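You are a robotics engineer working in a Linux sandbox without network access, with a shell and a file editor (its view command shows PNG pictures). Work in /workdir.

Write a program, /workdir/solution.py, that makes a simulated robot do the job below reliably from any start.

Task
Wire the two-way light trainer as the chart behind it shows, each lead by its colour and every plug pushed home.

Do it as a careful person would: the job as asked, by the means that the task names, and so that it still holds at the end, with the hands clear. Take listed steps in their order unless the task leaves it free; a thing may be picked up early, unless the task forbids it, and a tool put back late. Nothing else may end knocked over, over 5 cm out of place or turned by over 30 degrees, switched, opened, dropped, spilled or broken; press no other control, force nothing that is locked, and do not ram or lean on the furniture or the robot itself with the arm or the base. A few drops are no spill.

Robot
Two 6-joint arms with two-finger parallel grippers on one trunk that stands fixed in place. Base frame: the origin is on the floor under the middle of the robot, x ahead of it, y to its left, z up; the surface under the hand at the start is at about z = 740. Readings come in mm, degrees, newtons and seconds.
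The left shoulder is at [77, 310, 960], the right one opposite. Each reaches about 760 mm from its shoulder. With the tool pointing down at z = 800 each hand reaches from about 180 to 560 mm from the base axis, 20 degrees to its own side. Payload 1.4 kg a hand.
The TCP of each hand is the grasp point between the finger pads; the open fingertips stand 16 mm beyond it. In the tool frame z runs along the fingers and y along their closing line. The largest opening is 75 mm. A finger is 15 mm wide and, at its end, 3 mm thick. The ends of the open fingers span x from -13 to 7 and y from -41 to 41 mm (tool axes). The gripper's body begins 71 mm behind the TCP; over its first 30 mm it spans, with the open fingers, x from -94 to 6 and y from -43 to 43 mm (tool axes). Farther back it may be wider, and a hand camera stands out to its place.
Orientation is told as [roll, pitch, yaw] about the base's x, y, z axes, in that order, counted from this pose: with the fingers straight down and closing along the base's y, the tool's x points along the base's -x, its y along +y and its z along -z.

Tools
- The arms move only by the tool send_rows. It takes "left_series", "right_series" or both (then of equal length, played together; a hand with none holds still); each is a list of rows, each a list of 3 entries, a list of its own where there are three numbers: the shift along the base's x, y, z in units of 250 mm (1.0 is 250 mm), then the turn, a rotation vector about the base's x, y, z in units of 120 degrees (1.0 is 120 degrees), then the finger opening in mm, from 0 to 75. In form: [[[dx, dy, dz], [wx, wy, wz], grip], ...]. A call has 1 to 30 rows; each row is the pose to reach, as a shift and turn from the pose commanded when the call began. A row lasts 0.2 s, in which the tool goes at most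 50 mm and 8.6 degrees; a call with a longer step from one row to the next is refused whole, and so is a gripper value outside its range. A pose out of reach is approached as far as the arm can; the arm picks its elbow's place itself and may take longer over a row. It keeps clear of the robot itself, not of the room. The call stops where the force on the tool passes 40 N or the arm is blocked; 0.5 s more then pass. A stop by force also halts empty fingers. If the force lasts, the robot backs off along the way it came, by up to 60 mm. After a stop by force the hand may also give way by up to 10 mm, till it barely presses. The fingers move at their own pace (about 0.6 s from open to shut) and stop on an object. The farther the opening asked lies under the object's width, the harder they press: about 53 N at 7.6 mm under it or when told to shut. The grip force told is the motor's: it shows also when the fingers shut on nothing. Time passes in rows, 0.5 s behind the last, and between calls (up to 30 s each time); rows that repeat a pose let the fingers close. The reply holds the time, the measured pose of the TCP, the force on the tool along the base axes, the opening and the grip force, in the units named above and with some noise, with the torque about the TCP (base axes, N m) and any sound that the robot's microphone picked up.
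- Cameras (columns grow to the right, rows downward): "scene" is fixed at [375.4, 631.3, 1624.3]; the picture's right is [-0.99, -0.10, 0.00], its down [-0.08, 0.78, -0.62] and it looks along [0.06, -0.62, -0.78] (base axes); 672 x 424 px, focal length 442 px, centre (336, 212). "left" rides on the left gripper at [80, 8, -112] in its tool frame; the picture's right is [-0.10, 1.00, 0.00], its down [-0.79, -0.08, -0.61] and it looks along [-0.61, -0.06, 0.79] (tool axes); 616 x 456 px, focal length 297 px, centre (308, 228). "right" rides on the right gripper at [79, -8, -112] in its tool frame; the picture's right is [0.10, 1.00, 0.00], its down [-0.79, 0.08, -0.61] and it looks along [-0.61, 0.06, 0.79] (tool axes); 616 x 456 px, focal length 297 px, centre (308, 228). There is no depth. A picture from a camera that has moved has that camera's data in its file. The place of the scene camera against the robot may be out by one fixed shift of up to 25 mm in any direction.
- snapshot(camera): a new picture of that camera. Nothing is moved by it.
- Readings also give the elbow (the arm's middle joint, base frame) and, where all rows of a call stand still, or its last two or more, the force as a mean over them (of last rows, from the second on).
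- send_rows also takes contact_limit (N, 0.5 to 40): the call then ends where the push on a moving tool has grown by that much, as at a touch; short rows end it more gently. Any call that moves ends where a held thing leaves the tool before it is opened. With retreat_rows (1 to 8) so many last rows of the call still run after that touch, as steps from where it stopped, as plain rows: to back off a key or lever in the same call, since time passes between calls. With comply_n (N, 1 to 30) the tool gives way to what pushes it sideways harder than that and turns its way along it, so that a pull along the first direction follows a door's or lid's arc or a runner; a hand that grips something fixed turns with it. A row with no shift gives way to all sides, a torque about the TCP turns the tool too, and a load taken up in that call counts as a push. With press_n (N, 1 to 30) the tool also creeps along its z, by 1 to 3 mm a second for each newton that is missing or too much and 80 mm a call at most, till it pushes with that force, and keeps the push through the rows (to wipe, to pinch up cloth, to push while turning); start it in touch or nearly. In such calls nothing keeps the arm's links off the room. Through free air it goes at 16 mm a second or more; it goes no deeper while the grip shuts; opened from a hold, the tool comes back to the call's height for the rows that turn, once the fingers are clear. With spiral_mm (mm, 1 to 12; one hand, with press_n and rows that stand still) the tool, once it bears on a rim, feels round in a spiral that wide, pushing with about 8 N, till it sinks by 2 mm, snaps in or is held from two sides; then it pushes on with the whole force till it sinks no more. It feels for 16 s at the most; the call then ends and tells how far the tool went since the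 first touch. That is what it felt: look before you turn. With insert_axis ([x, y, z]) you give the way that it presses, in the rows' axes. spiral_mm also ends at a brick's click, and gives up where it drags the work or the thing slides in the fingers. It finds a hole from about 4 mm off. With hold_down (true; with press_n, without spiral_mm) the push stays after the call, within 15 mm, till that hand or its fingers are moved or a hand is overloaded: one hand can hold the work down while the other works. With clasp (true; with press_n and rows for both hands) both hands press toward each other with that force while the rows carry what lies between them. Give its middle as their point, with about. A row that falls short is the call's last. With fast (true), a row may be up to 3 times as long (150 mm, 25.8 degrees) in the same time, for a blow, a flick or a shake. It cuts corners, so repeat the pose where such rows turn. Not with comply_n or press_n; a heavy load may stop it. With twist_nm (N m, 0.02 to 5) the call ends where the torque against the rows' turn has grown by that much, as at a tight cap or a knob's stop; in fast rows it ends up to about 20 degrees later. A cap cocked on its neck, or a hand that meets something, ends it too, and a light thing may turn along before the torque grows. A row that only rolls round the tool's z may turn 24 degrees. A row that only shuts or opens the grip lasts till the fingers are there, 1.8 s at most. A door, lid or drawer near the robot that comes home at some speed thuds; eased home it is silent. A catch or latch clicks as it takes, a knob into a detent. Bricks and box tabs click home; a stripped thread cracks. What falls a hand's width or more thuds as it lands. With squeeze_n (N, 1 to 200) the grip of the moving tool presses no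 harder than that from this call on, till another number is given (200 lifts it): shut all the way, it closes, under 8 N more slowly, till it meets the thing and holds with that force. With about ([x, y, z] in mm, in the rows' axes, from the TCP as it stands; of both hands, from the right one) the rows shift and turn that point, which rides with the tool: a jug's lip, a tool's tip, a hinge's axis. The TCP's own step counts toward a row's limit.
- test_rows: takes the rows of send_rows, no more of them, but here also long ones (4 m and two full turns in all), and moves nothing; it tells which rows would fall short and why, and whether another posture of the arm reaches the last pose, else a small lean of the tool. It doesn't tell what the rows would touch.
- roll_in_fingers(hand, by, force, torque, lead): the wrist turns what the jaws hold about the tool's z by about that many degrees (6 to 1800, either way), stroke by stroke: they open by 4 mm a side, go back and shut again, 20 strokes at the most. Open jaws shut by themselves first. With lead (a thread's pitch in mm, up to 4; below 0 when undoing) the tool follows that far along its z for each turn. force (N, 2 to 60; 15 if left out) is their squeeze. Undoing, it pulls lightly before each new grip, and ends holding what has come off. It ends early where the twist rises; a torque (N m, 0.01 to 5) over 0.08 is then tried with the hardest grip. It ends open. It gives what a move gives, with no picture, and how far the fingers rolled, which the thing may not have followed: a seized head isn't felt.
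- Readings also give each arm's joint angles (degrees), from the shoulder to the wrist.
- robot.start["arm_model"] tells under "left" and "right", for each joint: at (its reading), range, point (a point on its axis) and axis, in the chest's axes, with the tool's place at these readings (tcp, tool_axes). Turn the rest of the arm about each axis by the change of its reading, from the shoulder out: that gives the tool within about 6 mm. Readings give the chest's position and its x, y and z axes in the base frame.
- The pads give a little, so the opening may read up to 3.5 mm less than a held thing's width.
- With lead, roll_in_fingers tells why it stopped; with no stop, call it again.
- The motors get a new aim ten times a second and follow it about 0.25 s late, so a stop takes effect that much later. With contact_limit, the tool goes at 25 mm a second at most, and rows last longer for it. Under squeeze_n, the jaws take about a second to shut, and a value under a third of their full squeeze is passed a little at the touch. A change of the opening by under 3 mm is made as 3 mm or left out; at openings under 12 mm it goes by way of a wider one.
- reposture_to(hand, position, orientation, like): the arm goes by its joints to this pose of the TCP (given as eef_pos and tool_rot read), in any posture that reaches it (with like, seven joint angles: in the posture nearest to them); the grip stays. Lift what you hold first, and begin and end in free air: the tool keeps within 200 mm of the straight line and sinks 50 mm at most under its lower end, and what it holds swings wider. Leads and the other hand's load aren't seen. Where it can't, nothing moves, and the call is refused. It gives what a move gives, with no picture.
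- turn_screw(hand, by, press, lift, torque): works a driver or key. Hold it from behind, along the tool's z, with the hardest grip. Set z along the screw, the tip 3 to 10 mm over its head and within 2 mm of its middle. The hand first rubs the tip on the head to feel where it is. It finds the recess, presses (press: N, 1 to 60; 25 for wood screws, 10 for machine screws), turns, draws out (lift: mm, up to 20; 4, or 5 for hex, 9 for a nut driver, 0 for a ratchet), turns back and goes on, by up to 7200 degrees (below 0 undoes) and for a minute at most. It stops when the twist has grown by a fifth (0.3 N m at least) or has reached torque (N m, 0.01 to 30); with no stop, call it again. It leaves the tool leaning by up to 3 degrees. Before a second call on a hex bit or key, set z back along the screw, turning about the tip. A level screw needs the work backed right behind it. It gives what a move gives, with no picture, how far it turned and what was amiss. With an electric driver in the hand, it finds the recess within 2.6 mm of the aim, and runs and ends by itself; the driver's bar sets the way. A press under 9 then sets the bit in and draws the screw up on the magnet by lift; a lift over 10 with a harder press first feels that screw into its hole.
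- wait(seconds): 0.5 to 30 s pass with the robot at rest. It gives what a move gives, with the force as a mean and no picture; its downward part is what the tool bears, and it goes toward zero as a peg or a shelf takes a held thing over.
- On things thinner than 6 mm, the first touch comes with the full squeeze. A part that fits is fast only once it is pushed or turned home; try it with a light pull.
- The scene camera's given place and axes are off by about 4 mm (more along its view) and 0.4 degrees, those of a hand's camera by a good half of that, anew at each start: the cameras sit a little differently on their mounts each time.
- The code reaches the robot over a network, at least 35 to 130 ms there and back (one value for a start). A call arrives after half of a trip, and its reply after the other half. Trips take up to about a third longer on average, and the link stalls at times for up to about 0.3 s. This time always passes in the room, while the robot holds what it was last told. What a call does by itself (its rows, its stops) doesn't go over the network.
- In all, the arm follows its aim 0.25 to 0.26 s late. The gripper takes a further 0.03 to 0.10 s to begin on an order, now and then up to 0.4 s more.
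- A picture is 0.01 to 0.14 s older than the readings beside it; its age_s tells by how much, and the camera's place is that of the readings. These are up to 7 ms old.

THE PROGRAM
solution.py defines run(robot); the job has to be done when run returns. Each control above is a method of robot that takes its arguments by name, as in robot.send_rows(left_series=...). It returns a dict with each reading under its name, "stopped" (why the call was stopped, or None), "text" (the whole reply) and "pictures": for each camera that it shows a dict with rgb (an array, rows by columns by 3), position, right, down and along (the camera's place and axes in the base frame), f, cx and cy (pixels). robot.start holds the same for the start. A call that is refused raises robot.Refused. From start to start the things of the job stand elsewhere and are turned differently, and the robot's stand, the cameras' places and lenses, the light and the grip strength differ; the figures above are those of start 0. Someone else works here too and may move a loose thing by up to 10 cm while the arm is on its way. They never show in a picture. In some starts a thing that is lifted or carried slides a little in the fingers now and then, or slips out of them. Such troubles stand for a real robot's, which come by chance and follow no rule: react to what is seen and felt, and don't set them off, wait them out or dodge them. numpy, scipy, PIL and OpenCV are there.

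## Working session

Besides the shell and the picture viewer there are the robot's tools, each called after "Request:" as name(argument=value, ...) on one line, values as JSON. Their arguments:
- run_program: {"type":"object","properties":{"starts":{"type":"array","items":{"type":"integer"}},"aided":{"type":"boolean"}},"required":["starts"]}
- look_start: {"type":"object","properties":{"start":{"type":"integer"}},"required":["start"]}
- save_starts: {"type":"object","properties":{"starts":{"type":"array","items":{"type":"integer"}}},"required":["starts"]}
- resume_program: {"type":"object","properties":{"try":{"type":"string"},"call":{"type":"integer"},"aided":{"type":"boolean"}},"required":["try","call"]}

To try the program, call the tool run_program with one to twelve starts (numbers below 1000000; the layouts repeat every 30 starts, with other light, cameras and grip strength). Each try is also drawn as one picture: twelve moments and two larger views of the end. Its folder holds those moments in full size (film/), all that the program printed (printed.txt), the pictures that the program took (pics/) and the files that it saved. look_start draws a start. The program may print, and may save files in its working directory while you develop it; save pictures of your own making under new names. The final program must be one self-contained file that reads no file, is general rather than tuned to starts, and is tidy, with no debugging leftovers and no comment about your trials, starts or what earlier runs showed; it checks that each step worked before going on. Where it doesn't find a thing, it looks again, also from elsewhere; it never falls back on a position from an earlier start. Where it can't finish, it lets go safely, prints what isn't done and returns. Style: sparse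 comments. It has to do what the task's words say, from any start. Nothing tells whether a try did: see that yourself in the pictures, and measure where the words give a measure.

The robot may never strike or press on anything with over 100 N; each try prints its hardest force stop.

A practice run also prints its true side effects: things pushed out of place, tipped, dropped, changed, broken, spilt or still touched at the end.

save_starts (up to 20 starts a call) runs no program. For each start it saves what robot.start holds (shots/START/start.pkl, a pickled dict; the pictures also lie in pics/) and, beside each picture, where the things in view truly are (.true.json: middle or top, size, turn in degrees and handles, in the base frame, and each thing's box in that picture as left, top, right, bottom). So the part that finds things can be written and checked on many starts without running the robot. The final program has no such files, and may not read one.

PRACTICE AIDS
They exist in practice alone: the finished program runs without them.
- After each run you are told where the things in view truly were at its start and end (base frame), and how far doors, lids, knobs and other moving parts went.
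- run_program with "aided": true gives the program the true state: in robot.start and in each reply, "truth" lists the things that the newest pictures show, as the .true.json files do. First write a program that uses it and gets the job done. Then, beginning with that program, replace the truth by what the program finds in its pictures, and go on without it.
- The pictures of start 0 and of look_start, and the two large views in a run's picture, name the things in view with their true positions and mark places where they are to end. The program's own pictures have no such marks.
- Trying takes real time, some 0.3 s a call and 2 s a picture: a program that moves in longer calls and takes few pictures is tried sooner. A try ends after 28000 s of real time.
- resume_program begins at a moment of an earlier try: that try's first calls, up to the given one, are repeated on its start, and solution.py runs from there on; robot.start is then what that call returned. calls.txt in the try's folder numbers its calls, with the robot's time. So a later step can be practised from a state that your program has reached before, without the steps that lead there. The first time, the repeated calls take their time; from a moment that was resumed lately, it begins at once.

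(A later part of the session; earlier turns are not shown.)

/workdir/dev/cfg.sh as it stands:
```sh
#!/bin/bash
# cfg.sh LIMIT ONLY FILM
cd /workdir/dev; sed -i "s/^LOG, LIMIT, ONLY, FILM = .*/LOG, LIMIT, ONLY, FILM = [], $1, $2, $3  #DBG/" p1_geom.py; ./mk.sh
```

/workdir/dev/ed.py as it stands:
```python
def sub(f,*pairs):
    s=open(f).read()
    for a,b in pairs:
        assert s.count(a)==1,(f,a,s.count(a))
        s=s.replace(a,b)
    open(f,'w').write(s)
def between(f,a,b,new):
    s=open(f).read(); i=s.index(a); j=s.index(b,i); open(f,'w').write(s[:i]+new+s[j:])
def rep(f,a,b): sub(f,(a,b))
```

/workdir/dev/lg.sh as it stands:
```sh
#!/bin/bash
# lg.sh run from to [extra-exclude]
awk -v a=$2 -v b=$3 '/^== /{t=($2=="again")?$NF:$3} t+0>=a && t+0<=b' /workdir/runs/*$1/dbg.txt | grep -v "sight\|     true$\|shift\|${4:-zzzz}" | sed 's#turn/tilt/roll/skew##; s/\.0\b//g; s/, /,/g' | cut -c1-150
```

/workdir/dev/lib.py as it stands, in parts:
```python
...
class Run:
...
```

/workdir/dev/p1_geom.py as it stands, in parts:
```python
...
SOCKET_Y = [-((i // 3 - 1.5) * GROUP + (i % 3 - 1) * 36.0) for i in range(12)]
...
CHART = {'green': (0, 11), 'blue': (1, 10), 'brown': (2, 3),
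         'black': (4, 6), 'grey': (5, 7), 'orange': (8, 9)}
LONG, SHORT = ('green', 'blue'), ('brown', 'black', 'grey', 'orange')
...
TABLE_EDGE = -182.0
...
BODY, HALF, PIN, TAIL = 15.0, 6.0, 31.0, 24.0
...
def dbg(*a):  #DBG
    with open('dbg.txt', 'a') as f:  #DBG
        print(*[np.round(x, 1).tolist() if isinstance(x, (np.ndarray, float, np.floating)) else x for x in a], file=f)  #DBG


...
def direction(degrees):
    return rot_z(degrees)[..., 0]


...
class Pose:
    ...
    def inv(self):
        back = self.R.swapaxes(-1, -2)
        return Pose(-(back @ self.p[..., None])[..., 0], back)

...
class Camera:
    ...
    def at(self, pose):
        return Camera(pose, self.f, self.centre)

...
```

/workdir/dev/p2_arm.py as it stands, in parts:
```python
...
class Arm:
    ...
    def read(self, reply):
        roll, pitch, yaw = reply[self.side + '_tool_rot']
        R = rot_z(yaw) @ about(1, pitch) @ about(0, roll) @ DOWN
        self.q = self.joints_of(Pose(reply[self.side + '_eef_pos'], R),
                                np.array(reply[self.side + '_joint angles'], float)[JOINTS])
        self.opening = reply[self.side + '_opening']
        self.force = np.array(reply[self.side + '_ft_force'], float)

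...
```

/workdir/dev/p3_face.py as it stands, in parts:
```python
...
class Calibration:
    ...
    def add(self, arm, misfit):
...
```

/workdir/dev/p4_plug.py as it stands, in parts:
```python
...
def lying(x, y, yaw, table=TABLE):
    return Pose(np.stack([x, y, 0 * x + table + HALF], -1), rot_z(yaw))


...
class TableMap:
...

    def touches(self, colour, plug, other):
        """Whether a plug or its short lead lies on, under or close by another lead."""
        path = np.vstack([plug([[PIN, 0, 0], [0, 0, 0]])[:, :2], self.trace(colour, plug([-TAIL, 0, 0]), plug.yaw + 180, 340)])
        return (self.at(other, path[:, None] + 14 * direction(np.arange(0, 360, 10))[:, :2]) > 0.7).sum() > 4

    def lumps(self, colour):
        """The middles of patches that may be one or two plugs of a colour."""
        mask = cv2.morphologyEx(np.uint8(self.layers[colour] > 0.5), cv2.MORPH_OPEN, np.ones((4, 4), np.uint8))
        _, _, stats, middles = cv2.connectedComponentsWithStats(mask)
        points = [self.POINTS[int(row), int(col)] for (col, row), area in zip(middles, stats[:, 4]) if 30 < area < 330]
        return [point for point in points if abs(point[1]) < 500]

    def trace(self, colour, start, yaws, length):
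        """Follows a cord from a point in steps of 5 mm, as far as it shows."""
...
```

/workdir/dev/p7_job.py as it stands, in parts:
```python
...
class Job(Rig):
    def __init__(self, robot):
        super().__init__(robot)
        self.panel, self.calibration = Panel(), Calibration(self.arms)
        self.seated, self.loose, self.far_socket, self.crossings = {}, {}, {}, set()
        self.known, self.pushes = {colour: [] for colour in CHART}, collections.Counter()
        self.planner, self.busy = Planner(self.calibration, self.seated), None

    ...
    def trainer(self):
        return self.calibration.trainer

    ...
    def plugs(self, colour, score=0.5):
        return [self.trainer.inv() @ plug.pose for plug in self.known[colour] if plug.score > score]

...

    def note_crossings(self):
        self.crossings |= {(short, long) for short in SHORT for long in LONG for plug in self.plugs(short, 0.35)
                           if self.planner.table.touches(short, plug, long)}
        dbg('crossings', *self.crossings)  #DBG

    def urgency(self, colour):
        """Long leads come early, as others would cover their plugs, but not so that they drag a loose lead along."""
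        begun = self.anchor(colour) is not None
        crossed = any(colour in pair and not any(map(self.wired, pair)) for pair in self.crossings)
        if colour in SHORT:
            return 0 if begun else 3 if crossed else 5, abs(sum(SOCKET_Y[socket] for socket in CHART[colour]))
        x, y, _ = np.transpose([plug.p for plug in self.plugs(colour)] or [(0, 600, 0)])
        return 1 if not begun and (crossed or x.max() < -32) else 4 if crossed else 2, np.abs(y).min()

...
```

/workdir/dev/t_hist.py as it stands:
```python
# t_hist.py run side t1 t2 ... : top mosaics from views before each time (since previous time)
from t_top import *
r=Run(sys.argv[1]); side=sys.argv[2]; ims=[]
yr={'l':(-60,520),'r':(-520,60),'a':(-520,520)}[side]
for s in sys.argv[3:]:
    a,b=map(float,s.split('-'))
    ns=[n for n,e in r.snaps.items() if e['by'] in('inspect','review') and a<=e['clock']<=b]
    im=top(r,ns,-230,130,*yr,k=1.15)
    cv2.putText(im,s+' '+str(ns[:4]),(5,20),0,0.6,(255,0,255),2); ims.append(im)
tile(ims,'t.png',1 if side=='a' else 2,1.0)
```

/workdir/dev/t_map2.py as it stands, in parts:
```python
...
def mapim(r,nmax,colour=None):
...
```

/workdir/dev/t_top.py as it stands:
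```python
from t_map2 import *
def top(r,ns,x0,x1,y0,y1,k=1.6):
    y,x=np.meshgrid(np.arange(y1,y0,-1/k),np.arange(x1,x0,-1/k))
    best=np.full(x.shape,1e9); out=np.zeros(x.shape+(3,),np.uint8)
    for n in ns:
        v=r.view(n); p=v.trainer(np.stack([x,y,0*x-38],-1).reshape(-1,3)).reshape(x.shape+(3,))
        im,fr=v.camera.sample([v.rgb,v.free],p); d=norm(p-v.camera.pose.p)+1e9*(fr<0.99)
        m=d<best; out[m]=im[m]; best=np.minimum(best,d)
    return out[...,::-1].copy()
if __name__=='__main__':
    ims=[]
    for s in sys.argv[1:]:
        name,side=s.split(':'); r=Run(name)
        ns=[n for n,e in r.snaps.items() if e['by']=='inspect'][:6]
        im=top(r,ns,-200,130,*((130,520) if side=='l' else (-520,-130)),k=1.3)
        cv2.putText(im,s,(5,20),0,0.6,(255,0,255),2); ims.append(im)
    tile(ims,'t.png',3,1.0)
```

Request:
run_program(starts=[120,121,122,123,124,125,127,128,129,130,132,149], aided=true)

```text
start 120: the program ran to its end; ended at 1144 s after 703 calls; force stops 1, the hardest at 40 N; side effects: none; picture: runs/039_start120/film.png
truly, at the start (base frame, mm): brown patch lead middle [591.0, 377.0, 743.0]; brown plug middle [645.0, 285.0, 746.0], turned -162.0 degrees; brown plug middle [601.0, 272.0, 746.0], turned -162.0 degrees; black patch lead middle [707.0, -410.0, 743.0]; black plug middle [631.0, -336.0, 746.0], turned 33.0 degrees; black plug middle [670.0, -311.0, 746.0], turned 33.0 degrees; grey patch lead middle [441.0, 335.0, 743.0]; grey plug middle [451.0, 230.0, 746.0], turned 173.0 degrees; grey plug middle [405.0, 235.0, 746.0], turned 173.0 degrees; orange patch lead middle [432.0, -529.0, 743.0]; orange plug middle [429.0, -424.0, 746.0], turned -11.0 degrees; orange plug middle [474.0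, -432.0, 746.0], turned -11.0 degrees; blue patch lead middle [347.0, -427.0, 742.0]; blue plug middle [360.0, -273.0, 746.0], turned -13.0 degrees; blue plug middle [404.0, -283.0, 746.0], turned -13.0 degrees; green patch lead middle [366.0, 242.0, 742.0]
truly, at the end (base frame, mm): brown patch lead middle [363.0, 56.0, 762.0]; brown plug middle [463.0, 83.0, 780.0], turned -90.0 degrees; brown plug middle [463.0, 29.0, 780.0], turned -90.0 degrees; black patch lead middle [417.0, -73.0, 775.0]; black plug middle [463.0, -7.0, 780.0], turned 90.0 degrees; black plug middle [463.0, -97.0, 780.0], turned -58.0 degrees; grey patch lead middle [373.0, -85.0, 762.0]; grey plug middle [463.0, -133.0, 780.0], turned -90.0 degrees; grey plug middle [463.0, -43.0, 780.0], turned -90.0 degrees; orange patch lead middle [365.0, -201.0, 771.0]; orange plug middle [463.0, -223.0, 780.0], turned -58.0 degrees; orange plug middle [463.0, -169.0, 780.0], turned -90.0 degrees; blue patch lead middle [356.0, -71.0, 755.0]; blue plug middle [463.0, 119.0, 780.0], turned -90.0 degrees; blue plug middle [463.0, -259.0, 780.0], turned -90.0 degrees; green patch lead middle [357.0, -69.0, 758.0]
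All plugs are home.

start 121: the program ran to its end; ended at 1220 s after 738 calls; force stops 0; side effects: none; picture: runs/039_start121/film.png
truly, at the start (base frame, mm): brown patch lead middle [626.0, 291.0, 743.0]; brown plug middle [628.0, 186.0, 746.0], turned 169.0 degrees; brown plug middle [583.0, 195.0, 746.0], turned 169.0 degrees; black patch lead middle [624.0, -629.0, 743.0]; black plug middle [563.0, -542.0, 746.0], turned 22.0 degrees; black plug middle [605.0, -525.0, 746.0], turned 22.0 degrees; grey patch lead middle [554.0, 257.0, 743.0]; grey plug middle [533.0, 153.0, 746.0], turned 156.0 degrees; grey plug middle [491.0, 172.0, 746.0], turned 156.0 degrees; orange patch lead middle [537.0, -571.0, 743.0]; orange plug middle [501.0, -476.0, 746.0], turned 16.0 degrees; orange plug middle [545.0, -463.0, 746.0], turned 16.0 degrees; blue patch lead middle [458.0, -474.0, 742.0]; blue plug middle [398.0, -331.0, 746.0], turned 14.0 degrees; blue plug middle [442.0, -320.0, 746.0], turned 14.0 degrees; green patch lead middle [419.0, 51.0, 742.0]
truly, at the end (base frame, mm): brown patch lead middle [411.0, -45.0, 769.0]; brown plug middle [513.0, -17.0, 780.0], turned -90.0 degrees; brown plug middle [513.0, -71.0, 780.0], turned -90.0 degrees; black patch lead middle [420.0, -147.0, 767.0]; black plug middle [513.0, -197.0, 780.0], turned -90.0 degrees; black plug middle [513.0, -107.0, 780.0], turned -22.0 degrees; grey patch lead middle [423.0, -193.0, 767.0]; grey plug middle [513.0, -233.0, 780.0], turned -90.0 degrees; grey plug middle [513.0, -143.0, 780.0], turned -90.0 degrees; orange patch lead middle [417.0, -298.0, 766.0]; orange plug middle [513.0, -323.0, 780.0], turned -90.0 degrees; orange plug middle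 [513.0, -269.0, 780.0], turned -2.0 degrees; blue patch lead middle [407.0, -173.0, 766.0]; blue plug middle [513.0, 19.0, 780.0], turned 90.0 degrees; blue plug middle [513.0, -359.0, 780.0], turned -90.0 degrees; green patch lead middle [406.0, -175.0, 763.0]
All plugs are home.

start 122: the program ran to its end; ended at 1095 s after 637 calls; force stops 2, the hardest at 40 N; side effects: none; picture: runs/039_start122/film.png
truly, at the start (base frame, mm): brown patch lead middle [714.0, 418.0, 743.0]; brown plug middle [721.0, 313.0, 746.0], turned 171.0 degrees; brown plug middle [676.0, 320.0, 746.0], turned 171.0 degrees; black patch lead middle [665.0, -444.0, 743.0]; black plug middle [659.0, -338.0, 746.0], turned -9.0 degrees; black plug middle [704.0, -346.0, 746.0], turned -9.0 degrees; grey patch lead middle [457.0, 354.0, 743.0]; grey plug middle [454.0, 248.0, 746.0], turned -169.0 degrees; orange patch lead middle [536.0, -492.0, 743.0]; orange plug middle [489.0, -397.0, 746.0], turned 14.0 degrees; orange plug middle [533.0, -386.0, 746.0], turned 14.0 degrees; blue patch lead middle [425.0, -364.0, 742.0]; blue plug middle [369.0, -220.0, 746.0], turned 13.0 degrees; blue plug middle [414.0, -210.0, 746.0], turned 13.0 degrees; green patch lead middle [364.0, 319.0, 742.0]; green plug middle [433.0, 164.0, 746.0], turned -164.0 degrees
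truly, at the end (base frame, mm): brown patch lead middle [413.0, 106.0, 761.0]; brown plug middle [513.0, 133.0, 780.0], turned -90.0 degrees; brown plug middle [513.0, 79.0, 780.0], turned -90.0 degrees; black patch lead middle [413.0, -1.0, 763.0]; black plug middle [513.0, 43.0, 780.0], turned -90.0 degrees; black plug middle [513.0, -47.0, 780.0], turned -90.0 degrees; grey patch lead middle [418.0, -41.0, 768.0]; grey plug middle [513.0, -83.0, 780.0], turned 47.0 degrees; grey plug middle [513.0, 7.0, 780.0], turned -90.0 degrees; orange patch lead middle [415.0, -148.0, 766.0]; orange plug middle [513.0, -173.0, 780.0], turned 129.0 degrees; orange plug middle [512.0, -119.0, 780.0], turned -90.0 degrees; blue patch lead middle [407.0, -21.0, 754.0]; blue plug middle [513.0, 169.0, 780.0], turned -90.0 degrees; blue plug middle [513.0, -209.0, 780.0], turned -90.0 degrees; green patch lead middle [408.0, -16.0, 757.0]
All plugs are home.

start 123: the program ran to its end; ended at 1167 s after 692 calls; force stops 0; side effects: none; picture: runs/039_start123/film.png
truly, at the start (base frame, mm): brown patch lead middle [625.0, 293.0, 743.0]; brown plug middle [676.0, 200.0, 746.0], turned -164.0 degrees; brown plug middle [631.0, 188.0, 746.0], turned -164.0 degrees; black patch lead middle [577.0, -521.0, 743.0]; black plug middle [573.0, -416.0, 746.0], turned -11.0 degrees; black plug middle [618.0, -424.0, 746.0], turned -11.0 degrees; grey patch lead middle [530.0, 287.0, 744.0]; grey plug middle [558.0, 183.0, 746.0], turned -178.0 degrees; grey plug middle [514.0, 184.0, 746.0], turned -177.0 degrees; orange patch lead middle [497.0, -568.0, 743.0]; orange plug middle [483.0, -464.0, 746.0], turned -4.0 degrees; orange plug middle [529.0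, -467.0, 746.0], turned -4.0 degrees; blue patch lead middle [376.0, -380.0, 742.0]; blue plug middle [368.0, -225.0, 746.0], turned -5.0 degrees; blue plug middle [414.0, -229.0, 746.0], turned -5.0 degrees; green patch lead middle [461.0, 247.0, 743.0]
truly, at the end (base frame, mm): brown patch lead middle [413.0, 6.0, 762.0]; brown plug middle [513.0, 33.0, 780.0], turned -90.0 degrees; brown plug middle [513.0, -21.0, 780.0], turned -90.0 degrees; black patch lead middle [417.0, -98.0, 769.0]; black plug middle [513.0, -147.0, 780.0], turned -90.0 degrees; black plug middle [513.0, -57.0, 780.0], turned -138.0 degrees; grey patch lead middle [423.0, -136.0, 760.0]; grey plug middle [513.0, -183.0, 780.0], turned -90.0 degrees; grey plug middle [513.0, -93.0, 780.0], turned -90.0 degrees; orange patch lead middle [416.0, -249.0, 767.0]; orange plug middle [513.0, -273.0, 780.0], turned 61.0 degrees; orange plug middle [513.0, -219.0, 780.0], turned -90.0 degrees; blue patch lead middle [408.0, -118.0, 753.0]; blue plug middle [513.0, 69.0, 780.0], turned -90.0 degrees; blue plug middle [513.0, -309.0, 780.0], turned -90.0 degrees; green patch lead middle [441.0, -124.0, 768.0]
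All plugs are home.

start 124: the program ran to its end; ended at 987 s after 614 calls; force stops 0; side effects: none; picture: runs/039_start124/film.png
truly, at the start (base frame, mm): brown patch lead middle [520.0, 260.0, 743.0]; brown plug middle [575.0, 171.0, 746.0], turned -159.0 degrees; black patch lead middle [628.0, -616.0, 743.0]; black plug middle [601.0, -513.0, 746.0], turned 2.0 degrees; black plug middle [647.0, -512.0, 746.0], turned 2.0 degrees; grey patch lead middle [465.0, 185.0, 744.0]; grey plug middle [452.0, 79.0, 746.0], turned 158.0 degrees; grey plug middle [407.0, 96.0, 746.0], turned 162.0 degrees; orange patch lead middle [456.0, -632.0, 743.0]; orange plug middle [409.0, -538.0, 746.0], turned 14.0 degrees; orange plug middle [454.0, -527.0, 746.0], turned 14.0 degrees; blue patch lead middle [321.0, -440.0, 742.0]; blue plug middle [376.0, -295.0, 746.0], turned -29.0 degrees; blue plug middle [416.0, -318.0, 746.0], turned -29.0 degrees; green patch lead middle [413.0, 131.0, 742.0]; green plug middle [399.0, -27.0, 746.0], turned 159.0 degrees
truly, at the end (base frame, mm): brown patch lead middle [363.0, -44.0, 761.0]; brown plug middle [463.0, -17.0, 780.0], turned -90.0 degrees; brown plug middle [463.0, -71.0, 780.0], turned -90.0 degrees; black patch lead middle [369.0, -147.0, 768.0]; black plug middle [463.0, -197.0, 780.0], turned -90.0 degrees; black plug middle [463.0, -107.0, 780.0], turned -133.0 degrees; grey patch lead middle [363.0, -188.0, 763.0]; grey plug middle [463.0, -143.0, 780.0], turned -90.0 degrees; grey plug middle [463.0, -233.0, 780.0], turned -90.0 degrees; orange patch lead middle [365.0, -300.0, 767.0]; orange plug middle [463.0, -323.0, 780.0], turned -15.0 degrees; orange plug middle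 [463.0, -269.0, 780.0], turned -90.0 degrees; blue patch lead middle [357.0, -171.0, 755.0]; blue plug middle [463.0, 19.0, 780.0], turned -90.0 degrees; blue plug middle [463.0, -359.0, 780.0], turned -90.0 degrees; green patch lead middle [355.0, -170.0, 755.0]
All plugs are home.

start 125: the program ran to its end; ended at 980 s after 593 calls; force stops 0; side effects: none; picture: runs/039_start125/film.png
truly, at the start (base frame, mm): brown patch lead middle [484.0, 402.0, 743.0]; brown plug middle [560.0, 328.0, 746.0], turned -147.0 degrees; brown plug middle [521.0, 303.0, 746.0], turned -147.0 degrees; black patch lead middle [569.0, -442.0, 743.0]; black plug middle [519.0, -348.0, 746.0], turned 15.0 degrees; black plug middle [564.0, -336.0, 746.0], turned 15.0 degrees; grey patch lead middle [384.0, 319.0, 744.0]; grey plug middle [404.0, 215.0, 746.0], turned 178.0 degrees; grey plug middle [358.0, 218.0, 746.0], turned 178.0 degrees; orange patch lead middle [495.0, -449.0, 743.0]; orange plug middle [427.0, -368.0, 746.0], turned 27.0 degrees; orange plug middle [468.0, -347.0, 746.0], turned 27.0 degrees; blue patch lead middle [355.0, -350.0, 742.0]; blue plug middle [384.0, -198.0, 746.0], turned -19.0 degrees; blue plug middle [428.0, -213.0, 746.0], turned -19.0 degrees; green patch lead middle [403.0, 314.0, 742.0]
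truly, at the end (base frame, mm): brown patch lead middle [363.0, 106.0, 762.0]; brown plug middle [463.0, 133.0, 780.0], turned -90.0 degrees; brown plug middle [463.0, 79.0, 780.0], turned -90.0 degrees; black patch lead middle [363.0, -1.0, 765.0]; black plug middle [463.0, 43.0, 780.0], turned -90.0 degrees; black plug middle [463.0, -47.0, 780.0], turned -91.0 degrees; grey patch lead middle [363.0, -38.0, 762.0]; grey plug middle [463.0, 7.0, 780.0], turned -90.0 degrees; grey plug middle [463.0, -83.0, 780.0], turned -90.0 degrees; orange patch lead middle [366.0, -149.0, 766.0]; orange plug middle [463.0, -173.0, 780.0], turned 163.0 degrees; orange plug middle [463.0, -119.0, 780.0], turned -90.0 degrees; blue patch lead middle [362.0, -20.0, 758.0]; blue plug middle [462.0, 169.0, 780.0], turned -90.0 degrees; blue plug middle [463.0, -209.0, 780.0], turned -90.0 degrees; green patch lead middle [357.0, -20.0, 754.0]
All plugs are home.

start 127: the program ran to its end; ended at 833 s after 531 calls; force stops 0; side effects: none; picture: runs/039_start127/film.png
truly, at the start (base frame, mm): brown patch lead middle [639.0, 460.0, 743.0]; brown plug middle [640.0, 355.0, 746.0], turned 168.0 degrees; black patch lead middle [537.0, -435.0, 743.0]; black plug middle [500.0, -336.0, 746.0], turned 8.0 degrees; black plug middle [545.0, -329.0, 746.0], turned 8.0 degrees; grey patch lead middle [446.0, 441.0, 743.0]; grey plug middle [481.0, 341.0, 746.0], turned -173.0 degrees; grey plug middle [436.0, 336.0, 746.0], turned -173.0 degrees; orange patch lead middle [373.0, -404.0, 743.0]; orange plug middle [372.0, -298.0, 746.0], turned -12.0 degrees; orange plug middle [417.0, -309.0, 746.0], turned -11.0 degrees; blue patch lead middle [368.0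, -364.0, 743.0]; blue plug middle [388.0, -210.0, 746.0], turned -15.0 degrees; blue plug middle [433.0, -223.0, 746.0], turned -16.0 degrees; green patch lead middle [392.0, 398.0, 742.0]; green plug middle [420.0, 230.0, 746.0], turned 154.0 degrees
truly, at the end (base frame, mm): brown patch lead middle [363.0, 156.0, 762.0]; brown plug middle [463.0, 183.0, 780.0], turned -90.0 degrees; brown plug middle [463.0, 129.0, 780.0], turned -90.0 degrees; black patch lead middle [363.0, 48.0, 763.0]; black plug middle [463.0, 93.0, 780.0], turned -90.0 degrees; black plug middle [462.0, 3.0, 780.0], turned -90.0 degrees; grey patch lead middle [365.0, 15.0, 758.0]; grey plug middle [463.0, 57.0, 780.0], turned -90.0 degrees; grey plug middle [463.0, -33.0, 780.0], turned -90.0 degrees; orange patch lead middle [380.0, -69.0, 770.0]; orange plug middle [463.0, -123.0, 780.0], turned 90.0 degrees; orange plug middle [463.0, -69.0, 780.0], turned -90.0 degrees; blue patch lead middle [379.0, 29.0, 762.0]; blue plug middle [463.0, 219.0, 780.0], turned -90.0 degrees; blue plug middle [463.0, -159.0, 780.0], turned -91.0 degrees; green patch lead middle [394.0, 27.0, 769.0]
All plugs are home.

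start 128: the program ran to its end; ended at 1395 s after 899 calls; force stops 0; side effects: none; picture: runs/039_start128/film.png
truly, at the start (base frame, mm): brown patch lead middle [598.0, 356.0, 743.0]; brown plug middle [524.0, 280.0, 746.0], turned 148.0 degrees; black patch lead middle [660.0, -461.0, 743.0]; black plug middle [641.0, -357.0, 746.0], turned -3.0 degrees; black plug middle [687.0, -359.0, 746.0], turned -3.0 degrees; grey patch lead middle [358.0, 274.0, 744.0]; grey plug middle [413.0, 186.0, 746.0], turned -165.0 degrees; grey plug middle [368.0, 166.0, 746.0], turned -160.0 degrees; orange patch lead middle [375.0, -406.0, 743.0]; orange plug middle [415.0, -309.0, 746.0], turned -35.0 degrees; orange plug middle [453.0, -335.0, 746.0], turned -35.0 degrees; blue patch lead middle [425.0, -266.0, 745.0]; blue plug middle [377.0, -126.0, 746.0], turned 20.0 degrees; blue plug middle [421.0, -110.0, 746.0], turned 20.0 degrees; green patch lead middle [407.0, 268.0, 742.0]; green plug middle [430.0, 99.0, 746.0], turned -179.0 degrees
truly, at the end (base frame, mm): brown patch lead middle [365.0, 59.0, 768.0]; brown plug middle [463.0, 29.0, 780.0], turned -90.0 degrees; brown plug middle [463.0, 83.0, 780.0], turned -74.0 degrees; black patch lead middle [368.0, -50.0, 771.0]; black plug middle [463.0, -97.0, 780.0], turned -90.0 degrees; black plug middle [463.0, -7.0, 780.0], turned 1.0 degrees; grey patch lead middle [364.0, -80.0, 766.0]; grey plug middle [463.0, -43.0, 780.0], turned -90.0 degrees; grey plug middle [463.0, -133.0, 780.0], turned -106.0 degrees; orange patch lead middle [378.0, -219.0, 764.0]; orange plug middle [463.0, -223.0, 780.0], turned -90.0 degrees; orange plug middle [463.0, -169.0, 780.0],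 turned -90.0 degrees; blue patch lead middle [352.0, -67.0, 757.0]; blue plug middle [463.0, 119.0, 780.0], turned -90.0 degrees; blue plug middle [463.0, -259.0, 780.0], turned -90.0 degrees; green patch lead middle [357.0, -69.0, 755.0]
All plugs are home.

start 129: the program ran to its end; ended at 1236 s after 739 calls; force stops 1, the hardest at 40 N; side effects: none; picture: runs/039_start129/film.png
truly, at the start (base frame, mm): brown patch lead middle [573.0, 340.0, 744.0]; brown plug middle [607.0, 234.0, 746.0], turned -171.0 degrees; brown plug middle [569.0, 243.0, 746.0], turned -166.0 degrees; black patch lead middle [543.0, -560.0, 743.0]; black plug middle [583.0, -462.0, 746.0], turned -35.0 degrees; black plug middle [620.0, -488.0, 746.0], turned -35.0 degrees; grey patch lead middle [518.0, 332.0, 744.0]; grey plug middle [517.0, 232.0, 746.0], turned 166.0 degrees; grey plug middle [479.0, 230.0, 746.0], turned 170.0 degrees; orange patch lead middle [452.0, -582.0, 743.0]; orange plug middle [415.0, -484.0, 746.0], turned 8.0 degrees; orange plug middle [461.0, -477.0, 746.0], turned 8.0 degrees; blue patch lead middle [443.0, -334.0, 742.0]; blue plug middle [408.0, -190.0, 746.0], turned 18.0 degrees; blue plug middle [452.0, -176.0, 746.0], turned 18.0 degrees; green patch lead middle [397.0, 237.0, 742.0]
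truly, at the end (base frame, mm): brown patch lead middle [372.0, 11.0, 764.0]; brown plug middle [463.0, 33.0, 780.0], turned 136.0 degrees; brown plug middle [463.0, -21.0, 780.0], turned -90.0 degrees; black patch lead middle [363.0, -101.0, 764.0]; black plug middle [463.0, -57.0, 780.0], turned -90.0 degrees; black plug middle [463.0, -147.0, 780.0], turned -90.0 degrees; grey patch lead middle [362.0, -136.0, 767.0]; grey plug middle [463.0, -93.0, 780.0], turned -90.0 degrees; grey plug middle [462.0, -183.0, 780.0], turned -90.0 degrees; orange patch lead middle [365.0, -249.0, 770.0]; orange plug middle [463.0, -273.0, 780.0], turned 45.0 degrees; orange plug middle [463.0, -219.0, 780.0], turned -90.0 degrees; blue patch lead middle [361.0, -124.0, 753.0]; blue plug middle [463.0, 69.0, 780.0], turned -90.0 degrees; blue plug middle [463.0, -309.0, 780.0], turned -90.0 degrees; green patch lead middle [360.0, -123.0, 754.0]
All plugs are home.

start 130: the program ran to its end; ended at 1378 s after 846 calls; force stops 0; side effects: none; picture: runs/039_start130/film.png
truly, at the start (base frame, mm): brown patch lead middle [529.0, 379.0, 743.0]; brown plug middle [568.0, 281.0, 746.0], turned -171.0 degrees; brown plug middle [523.0, 274.0, 746.0], turned -171.0 degrees; black patch lead middle [608.0, -481.0, 743.0]; black plug middle [549.0, -394.0, 746.0], turned 21.0 degrees; black plug middle [592.0, -377.0, 746.0], turned 21.0 degrees; grey patch lead middle [371.0, 333.0, 744.0]; grey plug middle [453.0, 261.0, 746.0], turned -142.0 degrees; grey plug middle [416.0, 242.0, 746.0], turned -142.0 degrees; orange patch lead middle [449.0, -454.0, 743.0]; orange plug middle [434.0, -349.0, 746.0], turned -4.0 degrees; orange plug middle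 [480.0, -353.0, 746.0], turned -4.0 degrees; blue patch lead middle [294.0, -343.0, 738.0]; blue plug middle [356.0, -202.0, 746.0], turned -32.0 degrees; blue plug middle [395.0, -226.0, 746.0], turned -32.0 degrees; green patch lead middle [341.0, 261.0, 743.0]
truly, at the end (base frame, mm): brown patch lead middle [365.0, 106.0, 768.0]; brown plug middle [463.0, 79.0, 780.0], turned -90.0 degrees; brown plug middle [463.0, 133.0, 780.0], turned 12.0 degrees; black patch lead middle [363.0, 3.0, 771.0]; black plug middle [463.0, -47.0, 780.0], turned -90.0 degrees; black plug middle [463.0, 43.0, 780.0], turned 90.0 degrees; grey patch lead middle [373.0, -43.0, 763.0]; grey plug middle [463.0, -83.0, 780.0], turned -90.0 degrees; grey plug middle [463.0, 7.0, 780.0], turned -89.0 degrees; orange patch lead middle [365.0, -149.0, 767.0]; orange plug middle [462.0, -173.0, 780.0], turned -30.0 degrees; orange plug middle [463.0, -119.0, 780.0], turned -90.0 degrees; blue patch lead middle [358.0, -28.0, 756.0]; blue plug middle [463.0, 169.0, 780.0], turned -90.0 degrees; blue plug middle [463.0, -209.0, 780.0], turned -90.0 degrees; green patch lead middle [359.0, -16.0, 757.0]
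All plugs are home.

start 132: the program ran to its end; ended at 898 s after 569 calls; force stops 0; side effects: none; picture: runs/039_start132/film.png
truly, at the start (base frame, mm): brown patch lead middle [520.0, 289.0, 743.0]; brown plug middle [515.0, 186.0, 746.0], turned -172.0 degrees; black patch lead middle [640.0, -575.0, 743.0]; black plug middle [586.0, -484.0, 746.0], turned 18.0 degrees; black plug middle [630.0, -470.0, 746.0], turned 18.0 degrees; grey patch lead middle [479.0, 314.0, 744.0]; grey plug middle [456.0, 211.0, 746.0], turned 156.0 degrees; grey plug middle [414.0, 231.0, 746.0], turned 154.0 degrees; orange patch lead middle [373.0, -534.0, 743.0]; orange plug middle [417.0, -438.0, 746.0], turned -37.0 degrees; orange plug middle [453.0, -466.0, 746.0], turned -37.0 degrees; blue patch lead middle [427.0, -439.0, 744.0]; blue plug middle [377.0, -294.0, 746.0], turned 11.0 degrees; blue plug middle [422.0, -286.0, 746.0], turned 11.0 degrees; green patch lead middle [310.0, 206.0, 740.0]; green plug middle [423.0, 80.0, 746.0], turned -146.0 degrees
truly, at the end (base frame, mm): brown patch lead middle [363.0, 6.0, 761.0]; brown plug middle [463.0, 33.0, 780.0], turned -90.0 degrees; brown plug middle [463.0, -21.0, 780.0], turned -90.0 degrees; black patch lead middle [363.0, -104.0, 763.0]; black plug middle [463.0, -57.0, 780.0], turned -90.0 degrees; black plug middle [463.0, -147.0, 780.0], turned -90.0 degrees; grey patch lead middle [363.0, -137.0, 764.0]; grey plug middle [463.0, -93.0, 780.0], turned -90.0 degrees; grey plug middle [463.0, -183.0, 780.0], turned -90.0 degrees; orange patch lead middle [368.0, -239.0, 765.0]; orange plug middle [463.0, -273.0, 780.0], turned -90.0 degrees; orange plug middle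 [463.0, -219.0, 780.0], turned 0.0 degrees; blue patch lead middle [355.0, -127.0, 754.0]; blue plug middle [463.0, 69.0, 780.0], turned -91.0 degrees; blue plug middle [463.0, -309.0, 780.0], turned -90.0 degrees; green patch lead middle [357.0, -119.0, 754.0]
All plugs are home.

start 149: the program ran to its end; ended at 1243 s after 779 calls; force stops 0; side effects: tw grey lead a on the floor; tw grey lead b on the floor; picture: runs/039_start149/film.png
truly, at the start (base frame, mm): brown patch lead middle [542.0, 493.0, 743.0]; brown plug middle [548.0, 388.0, 746.0], turned 170.0 degrees; brown plug middle [502.0, 396.0, 746.0], turned 170.0 degrees; black patch lead middle [526.0, -435.0, 743.0]; black plug middle [525.0, -329.0, 746.0], turned -13.0 degrees; black plug middle [570.0, -339.0, 746.0], turned -13.0 degrees; grey patch lead middle [334.0, 388.0, 744.0]; grey plug middle [363.0, 281.0, 746.0], turned -178.0 degrees; grey plug middle [294.0, 290.0, 746.0], turned 175.0 degrees; orange patch lead middle [393.0, -324.0, 744.0]; orange plug middle [370.0, -226.0, 746.0], turned -4.0 degrees; orange plug middle [416.0, -218.0, 746.0], turned -2.0 degrees; blue patch lead middle [404.0, -313.0, 742.0]; blue plug middle [382.0, -159.0, 746.0], turned 1.0 degrees; blue plug middle [432.0, -161.0, 746.0], turned -1.0 degrees; green patch lead middle [310.0, 264.0, 742.0]
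truly, at the end (base frame, mm): brown patch lead middle [363.0, 153.0, 761.0]; brown plug middle [463.0, 183.0, 780.0], turned -90.0 degrees; brown plug middle [463.0, 129.0, 780.0], turned -90.0 degrees; black patch lead middle [363.0, 49.0, 764.0]; black plug middle [463.0, 93.0, 780.0], turned -90.0 degrees; black plug middle [463.0, 3.0, 780.0], turned -90.0 degrees; orange patch lead middle [369.0, -74.0, 760.0]; orange plug middle [463.0, -69.0, 780.0], turned -90.0 degrees; orange plug middle [463.0, -123.0, 780.0], turned -91.0 degrees; blue patch lead middle [354.0, 29.0, 759.0]; blue plug middle [463.0, 219.0, 780.0], turned -90.0 degrees; blue plug middle [463.0, -159.0, 780.0], turned -90.0 degrees; green patch lead middle [357.0, 35.0, 767.0]; green plug middle [463.0, -195.0, 780.0], turned 90.0 degrees; wing nut middle [500.0, 575.0, 749.0], turned -82.0 degrees
Not done: grey to socket 6, grey to socket 8
```

```bash
cd /workdir/dev && python3 summ.py 039 | sed 's/\.p[0-9]? again[0-9]*p[0-9]\*/+/g; s/\.p[0-9]\*/*/g'; ./lg.sh 039_start149 100 330 "crept\|push\|met\|tried\|eased\|hold\|seen\|touch\|scan.*\(blue\|black\|orange\|brown\)" | head -n 50
```

```text
start120:  |grn 60s0l+ |blu 157s10r* |grn 215s11lR 258s11r* |blu 309s1r* |bla 361s4rtR 433s4l* 517s6l+ |gry 598s5l* 675s7r.+ |bro 759s3l.....* 894s2l+ |ora 963s8r* 1036s9r* g8=1.1 again8p3? END 1144.2 [] 
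start121:  |grn 64s0l* |blu 122s10r* |grn 188s11r.p3? again11p3? |ora 268s9r+ 366s8r* |blu 416t again10* 529s1r* |bla 576s4r!EMPTY 601s4rt!EMPTY 627s4rR 688s6r* 753s4r!NOTTHERE 762s4r* |gry 806s5l* 898s7r* |bro 952s3l.p3? again3p3? 1062s2r+ g3=3.8 g11=3.2 again3p2* again11p1* END 1219.8 [] 
start122:  |grn 61s0l* |blu 124s10r* |grn 181s11r* |blu 245s1lR!STRAY 279s1l+ |bla 368s4r* 457s6l+ |gry 535s5l+ 642s7r* |bro 691s3l.+ 814s2l+ |ora 884s8r* 956s9r+ g7=1.5 again7p3? END 1095.4 [] 
start123:  |blu 57s10r* |grn 108s0l* |blu 171s1r* |gry 235s7l* 313s5r.......p3?R!NOTIN 454s5rR!UNCLEAN 482s5r* |grn 528s11r+ |bla 615s6r* 705s4r* |bro 751s3l* 831s2r.p3? again2p3? |ora 918s8r+ 1020s9r+ g2=1.9 again2p2* END 1166.8 [] 
start124:  |blu 61s10r* |grn 117s0l* |blu 172s1r+ |gry 255s7l* 332s5r* |grn 379s11r+ |bla 450s6r+ 590s4r* |bro 637s3l* 722s2r+ |ora 803s8r.p3? again8p3? 899s9r* g8=3.3 again8p1* END 987.4 [] 
start125:  |grn 60s0l* |blu 112s10r* 168s1l* |gry 225s7l.p3?p1* 309s5l* |grn 351s11lR!CAUGHT 379s11rR!STRAY 412s11r..* |bla 496s6r* 583s4r* |bro 640s3l* 712s2l* |ora 761s8r* 833s9r* g6=1.3 g11=1.4 again6p3? again11p3? END 980.3 [] 
start127:  |grn 59s0l* |blu 124s10r* |gry 179s7l* 251s5l* |grn 293s11l* |ora 351s8r* 424s9l.p3?p1* |blu 485s1l.* |bla 556s6r* 636s4l* |bro 686s3l* 773s2l* END 832.6 [] 
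start128:  |blu 62s1r* |grn 126s11rtT 150s11lR 196s11r* 248s0l* |ora 299s8rtT 325s8rR!LINE 400s8r* 474t 515s9r* |blu 564s10r+ |bla 632s6rt* 736s4r* |gry 776s5l!NOTTHERE 813s5ltT 861s5l!NOTTHERE 881tT 932tT 981s5l+ 1084tT 1135s7r..+ |bro 1223s3l* 1296s2r+ END 1395.1 [] 
start129:  |blu 56s1r* 128s10r* |grn 185s11r* 240s0l!LINE 281s0ltT!CAUGHT 324s0rR!STRAY 381s0r+ |bla 461s4r* 544s6r* |gry 589s5l* 690s7r* |bro 740s3lt!NOTTHERE 759s3l!NOTTHERE 780s3lR 846s3r+ 967s2r+ |ora 1054s8r+ 1151s9r+ END 1236.4 [] 
start130:  |grn 59s0l* |blu 114s10r+ 207s1l..........R!NOPIN 344s1l+ |gry 408s5l+ 506s7l* |grn 560s11rtT 584s11r+ |bla 658s6r+ 782s4rt!NOTTHERE 797s4lt!NOTTHERE 810s4lt!NOTTHERE 822s4l!NOTTHERE 835s4rt!FAT 881s4rt!NOTTHERE 894 again6* 972s4r+ |bro 1056s3l.* 1135s2r+ |ora 1217s8r+ 1310s9r* END 1378.3 [] 
start132:  |blu 55s10r.* |grn 114s0l+ 197s11r+ |ora 274s9r* 345s8r* |blu 392s1r* |bla 445s4r* 515s6rt!NOTTHERE 542s6r* |gry 589s5l* 664s7r* |bro 715s3l* 796s2l* g1=1.6 again1p3? END 897.7 [] 
start149:  |grn 58s0l* |blu 112s10r* |gry 171t!LOST |bro 197s2l* 273s3l+ |ora 342s9r!NOTTHERE 359s9r* 432s8r!NOTTHERE 441s8l+ |blu 523s1ltT 556tT 598s1l* |grn 650t again0* 763s11l* |bla 813s4r* 901s6l* g2=2.0 again2p3? |gry 993t!LOST 1035t!LOST 1076t!LOST 1117t!LOST 1158t!LOST 1198t!LOST END 1243.1 [5, 7] 
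== blue 111.8 [0]
 plan blue 10 right 7.4 7.4 0 [-39.7,-200.8] 88  0 34 -8 -10 True
  grip 11.1
  lifted 25 11.1 stray [0,0]
  !! 158.1 None snap
  scan 27 grey true [-295,315,69] [-138,311,107]
crossings ('grey','green') ('orange','blue') ('brown','green')
== grey 170.7 [0,10]
  scan 30 grey true [-295,315,69] [-138,311,107]
  scan 31 grey true [-295,315,69] [-138,311,107]
  scan 32 grey true [-295,315,69] [-138,311,107]
  scan 33 grey true [-295,315,69] [-138,311,107]
  scan 34 grey true [-295,315,69] [-138,311,107]
  scan 35 grey true [-295,315,69] [-138,311,107]
 tug 500
  SETBACK no plug within reach was found
== brown 196.6 [0,10]
 plan brown 2 left 5 5 0 [81.4,368.6] -99.1  0 25 0 10 True
  grip 11.2
  lifted 40 11.1 stray [0,0]
  landing 0 [-86,-23] -78
  !! 263 None snap
== brown 272.9 [0,2,10]
 plan brown 3 left 0.4 0.4 0 [-111.5,-8.7] -56.7  0 34 0 0 True
    relieved [0.3,0.4,5.7] 0.5
  grip 11.1
  lifted 44 11.1 stray [0,0]
== again 3 left 0 46 0 12.6 30 320.8
  !! 332.6 None snap
```

```bash
cd /workdir/dev && grep -n "thud" ../runs/039_start149/dbg.txt | head -n 3; ./lg.sh 039_start149 50 100 "crept\|push\|met\|tried\|eased\|hold\|seen\|touch\|scan.*\(blue\|black\|orange\|brown\)"; cat > t_touch3.py <<'EOF'
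from t_map2 import *
for d in sorted(glob.glob('/workdir/runs/03[59]*'),key=lambda d:int(d.split('start')[1])%30):
    s=d.split('/')[-1]; r=Run(s)
    ns=[n for n,e in r.snaps.items() if e['by']=='inspect'][:6]
    im,m,v=mapim(r,ns[-1]); out={}
    for n in ns:
        for c,_,_,found in r.snaps[n]['scans']:
            for sc,p,yaw in found:
                plug=v.trainer.inv()@lying(p[0],p[1],yaw)
                if c in ('grey','orange') and sc>0.45 and abs(plug.p[1])<520:
                    path = np.vstack([plug([[PIN, 0, 0], [0, 0, 0]])[:, :2], m.trace(c, plug([-TAIL, 0, 0]), plug.yaw + 180, 340)])
                    for b in LONG:
                        if m.touches(c,plug,b): out[c+'/'+b]=min(out.get(c+'/'+b,(0,)),(int(path[:,0].min()),round(float(m.at(b,path[None]).max()),1)))
    print(int(s.split('start')[1])%30,out)
EOF
python3 t_touch3.py | grep -v "{}" | tr '\n' ' '; python3 t_hist.py 039_start149 l 0-58 58-70 70-112 112-175
```

```text
70:  !! 84.8 None thud, thud
71:  !! 85.9 None thud
== green 58 []
  scan 17 green 0.71/0.00@[-150,69,-79] 0.65/0.00@[-107,87,-81]
 plan green 0 left 0.4 0.4 0 [-107,86.6] -81  0 34 0 0 True
  scan 18 green 0.67/0.00@[-107,89,-83]
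    relieved [-0.1,0.2,5.8] 0.4
  grip 11.1
  lifted 19 11.1 stray [0,0]
  !! 84.8 None thud,thud
  !! 85.9 None thud
  !! 100.3 None snap
  scan 21 grey true [-294,315,69] [-137,311,107]
crossings ('grey','green') ('orange','blue') ('brown','green')
1 {'orange/blue': (-33, 0.0)} 3 {'grey/green': (-18, 0.9)} 4 {'grey/green': (-69, 0.0)} 5 {'grey/green': (-112, 0.0)} 6 {'grey/green': (-116, 0.1), 'orange/blue': (-62, 0.0)} 7 {'orange/blue': (-129, 0.9), 'grey/green': (-54, 0.0)} 8 {'grey/green': (-150, 0.0), 'orange/blue': (-141, 0.4)} 10 {'grey/green': (-148, 0.7)} 11 {'orange/blue': (-108, 0.0)} 11 {'orange/blue': (-108, 0.0)} 12 {'orange/blue': (-141, 0.6)} 13 {'grey/green': (-160, 0.9), 'orange/blue': (-57, 0.9)} 13 {'grey/green': (-160, 1.0), 'orange/blue': (-58, 0.9)} 14 {'orange/blue': (-40, 0.8)} 17 {'grey/green': (-118, 1.0)} 18 {'grey/green': (-111, 1.0)} 19 {'grey/green': (-110, 0.9)} 22 {'grey/green': (-110, 0.7), 'orange/blue': (-69, 0.0)} 29 {'orange/blue': (-107, 0.0), 'grey/green': (-176, 0.0)} 29 {'orange/blue': (-107, 0.0), 'grey/green': (-178, 0.0)} 
```

View /workdir/dev/t.png

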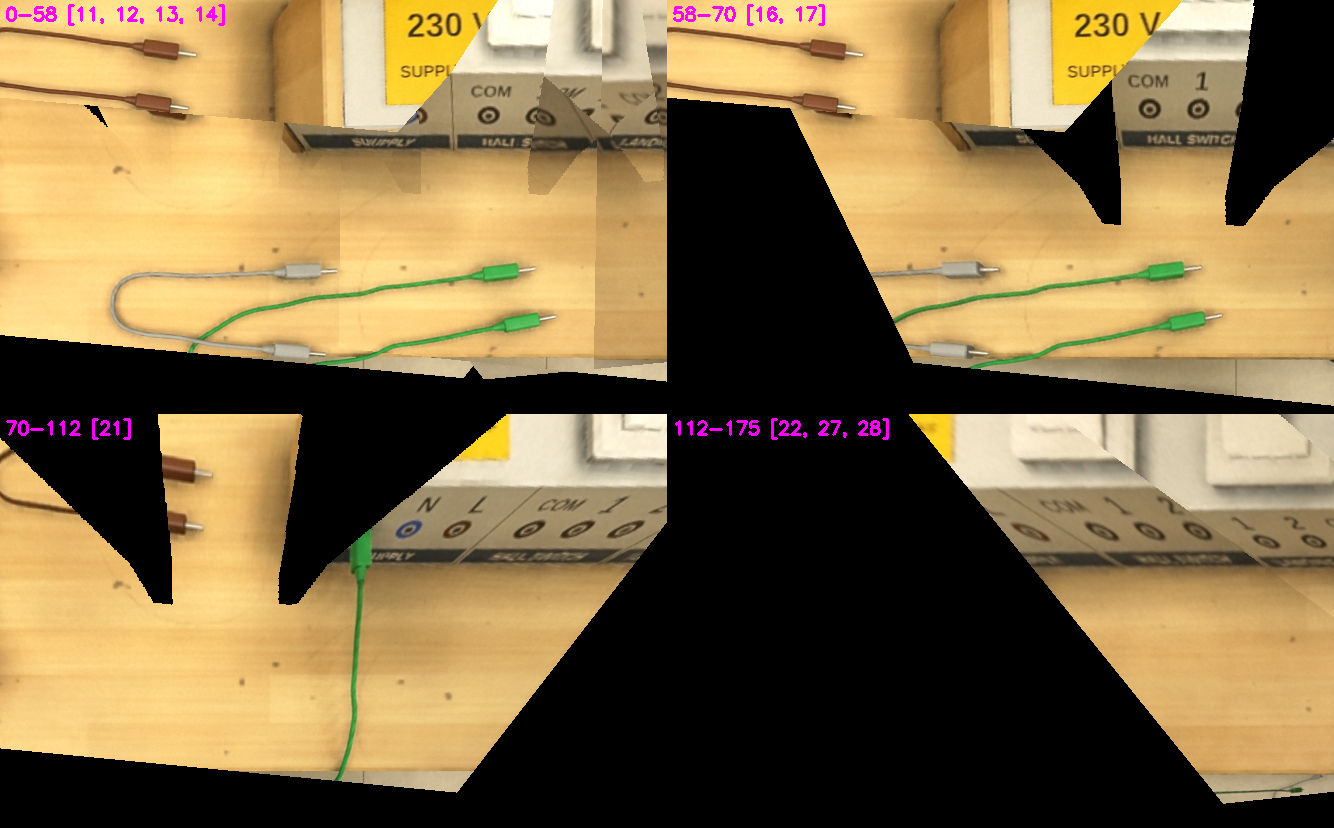

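```bash
cd /workdir/dev && python3 - <<'EOF'
from ed import rep, between
s=open('p4_plug.py').read()
a=s.index('    def touches('); b=s.index('    def lumps(')
s=s[:a]+'''    def course(self, colour, plug):
        """Points along a plug and its short lead."""
        return np.vstack([plug([[PIN, 0, 0], [0, 0, 0]])[:, :2], self.trace(colour, plug([-TAIL, 0, 0]), plug.yaw + 180, 340)])

    def touches(self, path, colour):
        return (self.at(colour, path[:, None] + 14 * direction(np.arange(0, 360, 10))[:, :2]) > 0.7).sum() > 4

'''+s[b:]
open('p4_plug.py','w').write(s)
s=open('p7_job.py').read()
a=s.index('    def note_crossings('); b=s.index('    def urgency(')
s=s[:a]+'''    def note_crossings(self):
        """Notes the short leads that cross a long one, and those that it could tip over the table's edge."""
        table = self.planner.table
        for short in SHORT:
            for path, long in itertools.product([table.course(short, plug) for plug in self.plugs(short, 0.35)], LONG):
                if table.touches(path, long):
                    self.crossings.add((short, long))
                    if len(path) > 25 and path[:, 0].min() < TABLE_EDGE + 38 and table.at(long, path[None]).max() < 0.3:
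                        self.perched.add(short)
        dbg('crossings', *self.crossings, self.perched)  #DBG

'''+s[b:]
open('p7_job.py','w').write(s)
rep('p7_job.py',"self.seated, self.loose, self.far_socket, self.crossings = {}, {}, {}, set()","self.seated, self.loose, self.far_socket, self.crossings, self.perched = {}, {}, {}, set(), set()")
rep('p7_job.py',"""            return 0 if begun else 3 if crossed else 5, abs(sum(SOCKET_Y[socket] for socket in CHART[colour]))
""","""            rank = -1 if begun else 0 if colour in self.perched else 3 if crossed else 5
            return rank, abs(sum(SOCKET_Y[socket] for socket in CHART[colour]))
""")
EOF
./cfg.sh 2600 "()" False; for s in 120 122 129; do grep -n -B3 -A2 "40 N\|force on the tool\|passed" ../runs/039_start$s/dbg.txt | cut -c1-170; done | head -n 40; grep -B3 -A2 "force" ../runs/035_start137/dbg.txt ../runs/035_start119/dbg.txt | cut -c22-190
```

```text
1980 ../solution.py
227-   tried [17.7, 2.1, -1.6] F [-16.8, 5.1, 2.5]
228-   push 17 [19.2, 3.3, -1.4] F [-21.9, 3.1, -1.8] 0.3 False
229-   push 22 [20.6, 4.4, -1.0] F [-24.7, 2.9, 1.2] 0.5 False
230:  !! 565.0 stopped in row 5 (left hand): the force on the tool passed its limit at 40 N (the readings None
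231-   push 27 [12.5, 0.2, -2.2] F [-1.3, 1.7, -3.3] 0.5 False
232-   eased [14.0, 0.1, -1.6] F [-2.1, -1.5, 1.7]
225-  scan 57 grey 0.57/0.00@[-68,278,-80] true [-5,279,-80] [-50,271,-80]
226-    crept 2 [1.0, 0.4, 1.3]
227-  touch [0.4, -0.9, -1.5] gap -1.5 F [-1.7, 1.6, 6.3]
228:  !! 562.2 stopped in row 1 (left hand): the force on the tool passed its limit at 40 N (the readings None
229-  grip 11.2
230-  lifted 58 11.2 stray [0, 0, 0]
--
305-  scan 77 brown 0.69/0.00@[-123,265,61] true [-105,261,60]
306-    crept 2 [0.2, -0.0, -0.9]
307-  touch [0.1, -1.0, 0.1] gap 0.0 F [-1.9, -1.3, 6.9]
308:  !! 828.2 stopped in row 1 (left hand): the force on the tool passed its limit at 40 N (the readings None
309-  grip 11.2
310-  lifted 78 10.9 stray [0, 0]
311-  rest 2.3 [-140.0, 126.0, 100.0]
312-  landing 0.8 [-78.0, 297.6] 76.1
313-    crept 2 [-0.1, -0.5, -0.8]
314:  !! 844.2 stopped in row 1 (left hand): the force on the tool passed its limit at 40 N (the readings None
315-== brown 845.8 [0, 1, 4, 5, 6, 7, 10, 11]
316-  scan 101 brown 0.62/0.00@[-139,138,92] 0.50/0.01@[-168,286,103] true [-142,148,-89] [-169,280,103]
dbg.txt-  !! short an: row 1 (row 1: the arm would meet the robot's body; short by 5.0 mm and 1.0 degrees) ['pick', 'grasp', 'set_down', 'drive']
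dbg.txt-    relieved [-0.1, 1.9, 17.6] 0.4
dbg.txt-  touch [-0.1, -0.4, 1.5] gap 1.0 F [-0.1, 1.9, 17.6]
dbg.txt:  !! 149.2 stopped in row 1 (right hand): the force on the tool passed its limit at 40 N (the reading None
dbg.txt-  grip 11.2
dbg.txt-  lifted 23 11.2 stray [0, 0]

dbg.txt-    crept 2 [-0.7, -0.1, -1.0]
dbg.txt-   push 17 [15.0, -3.7, 1.4] F [-26.0, -1.5, 8.9] 0.3 False
dbg.txt-   push 22 [16.3, -4.0, 1.7] F [-28.0, -0.4, 9.8] 0.5 False
dbg.txt:  !! 1643.8 stopped in row 13 (right hand): the force on the tool passed its limit at 40 N (the readin None
dbg.txt-   push 27 [11.4, -2.8, -0.2] F [-1.5, 0.3, -0.3] 0.5 False
dbg.txt-   eased [11.8, -2.7, -0.3] F [-4.8, -0.1, 2.1]
```

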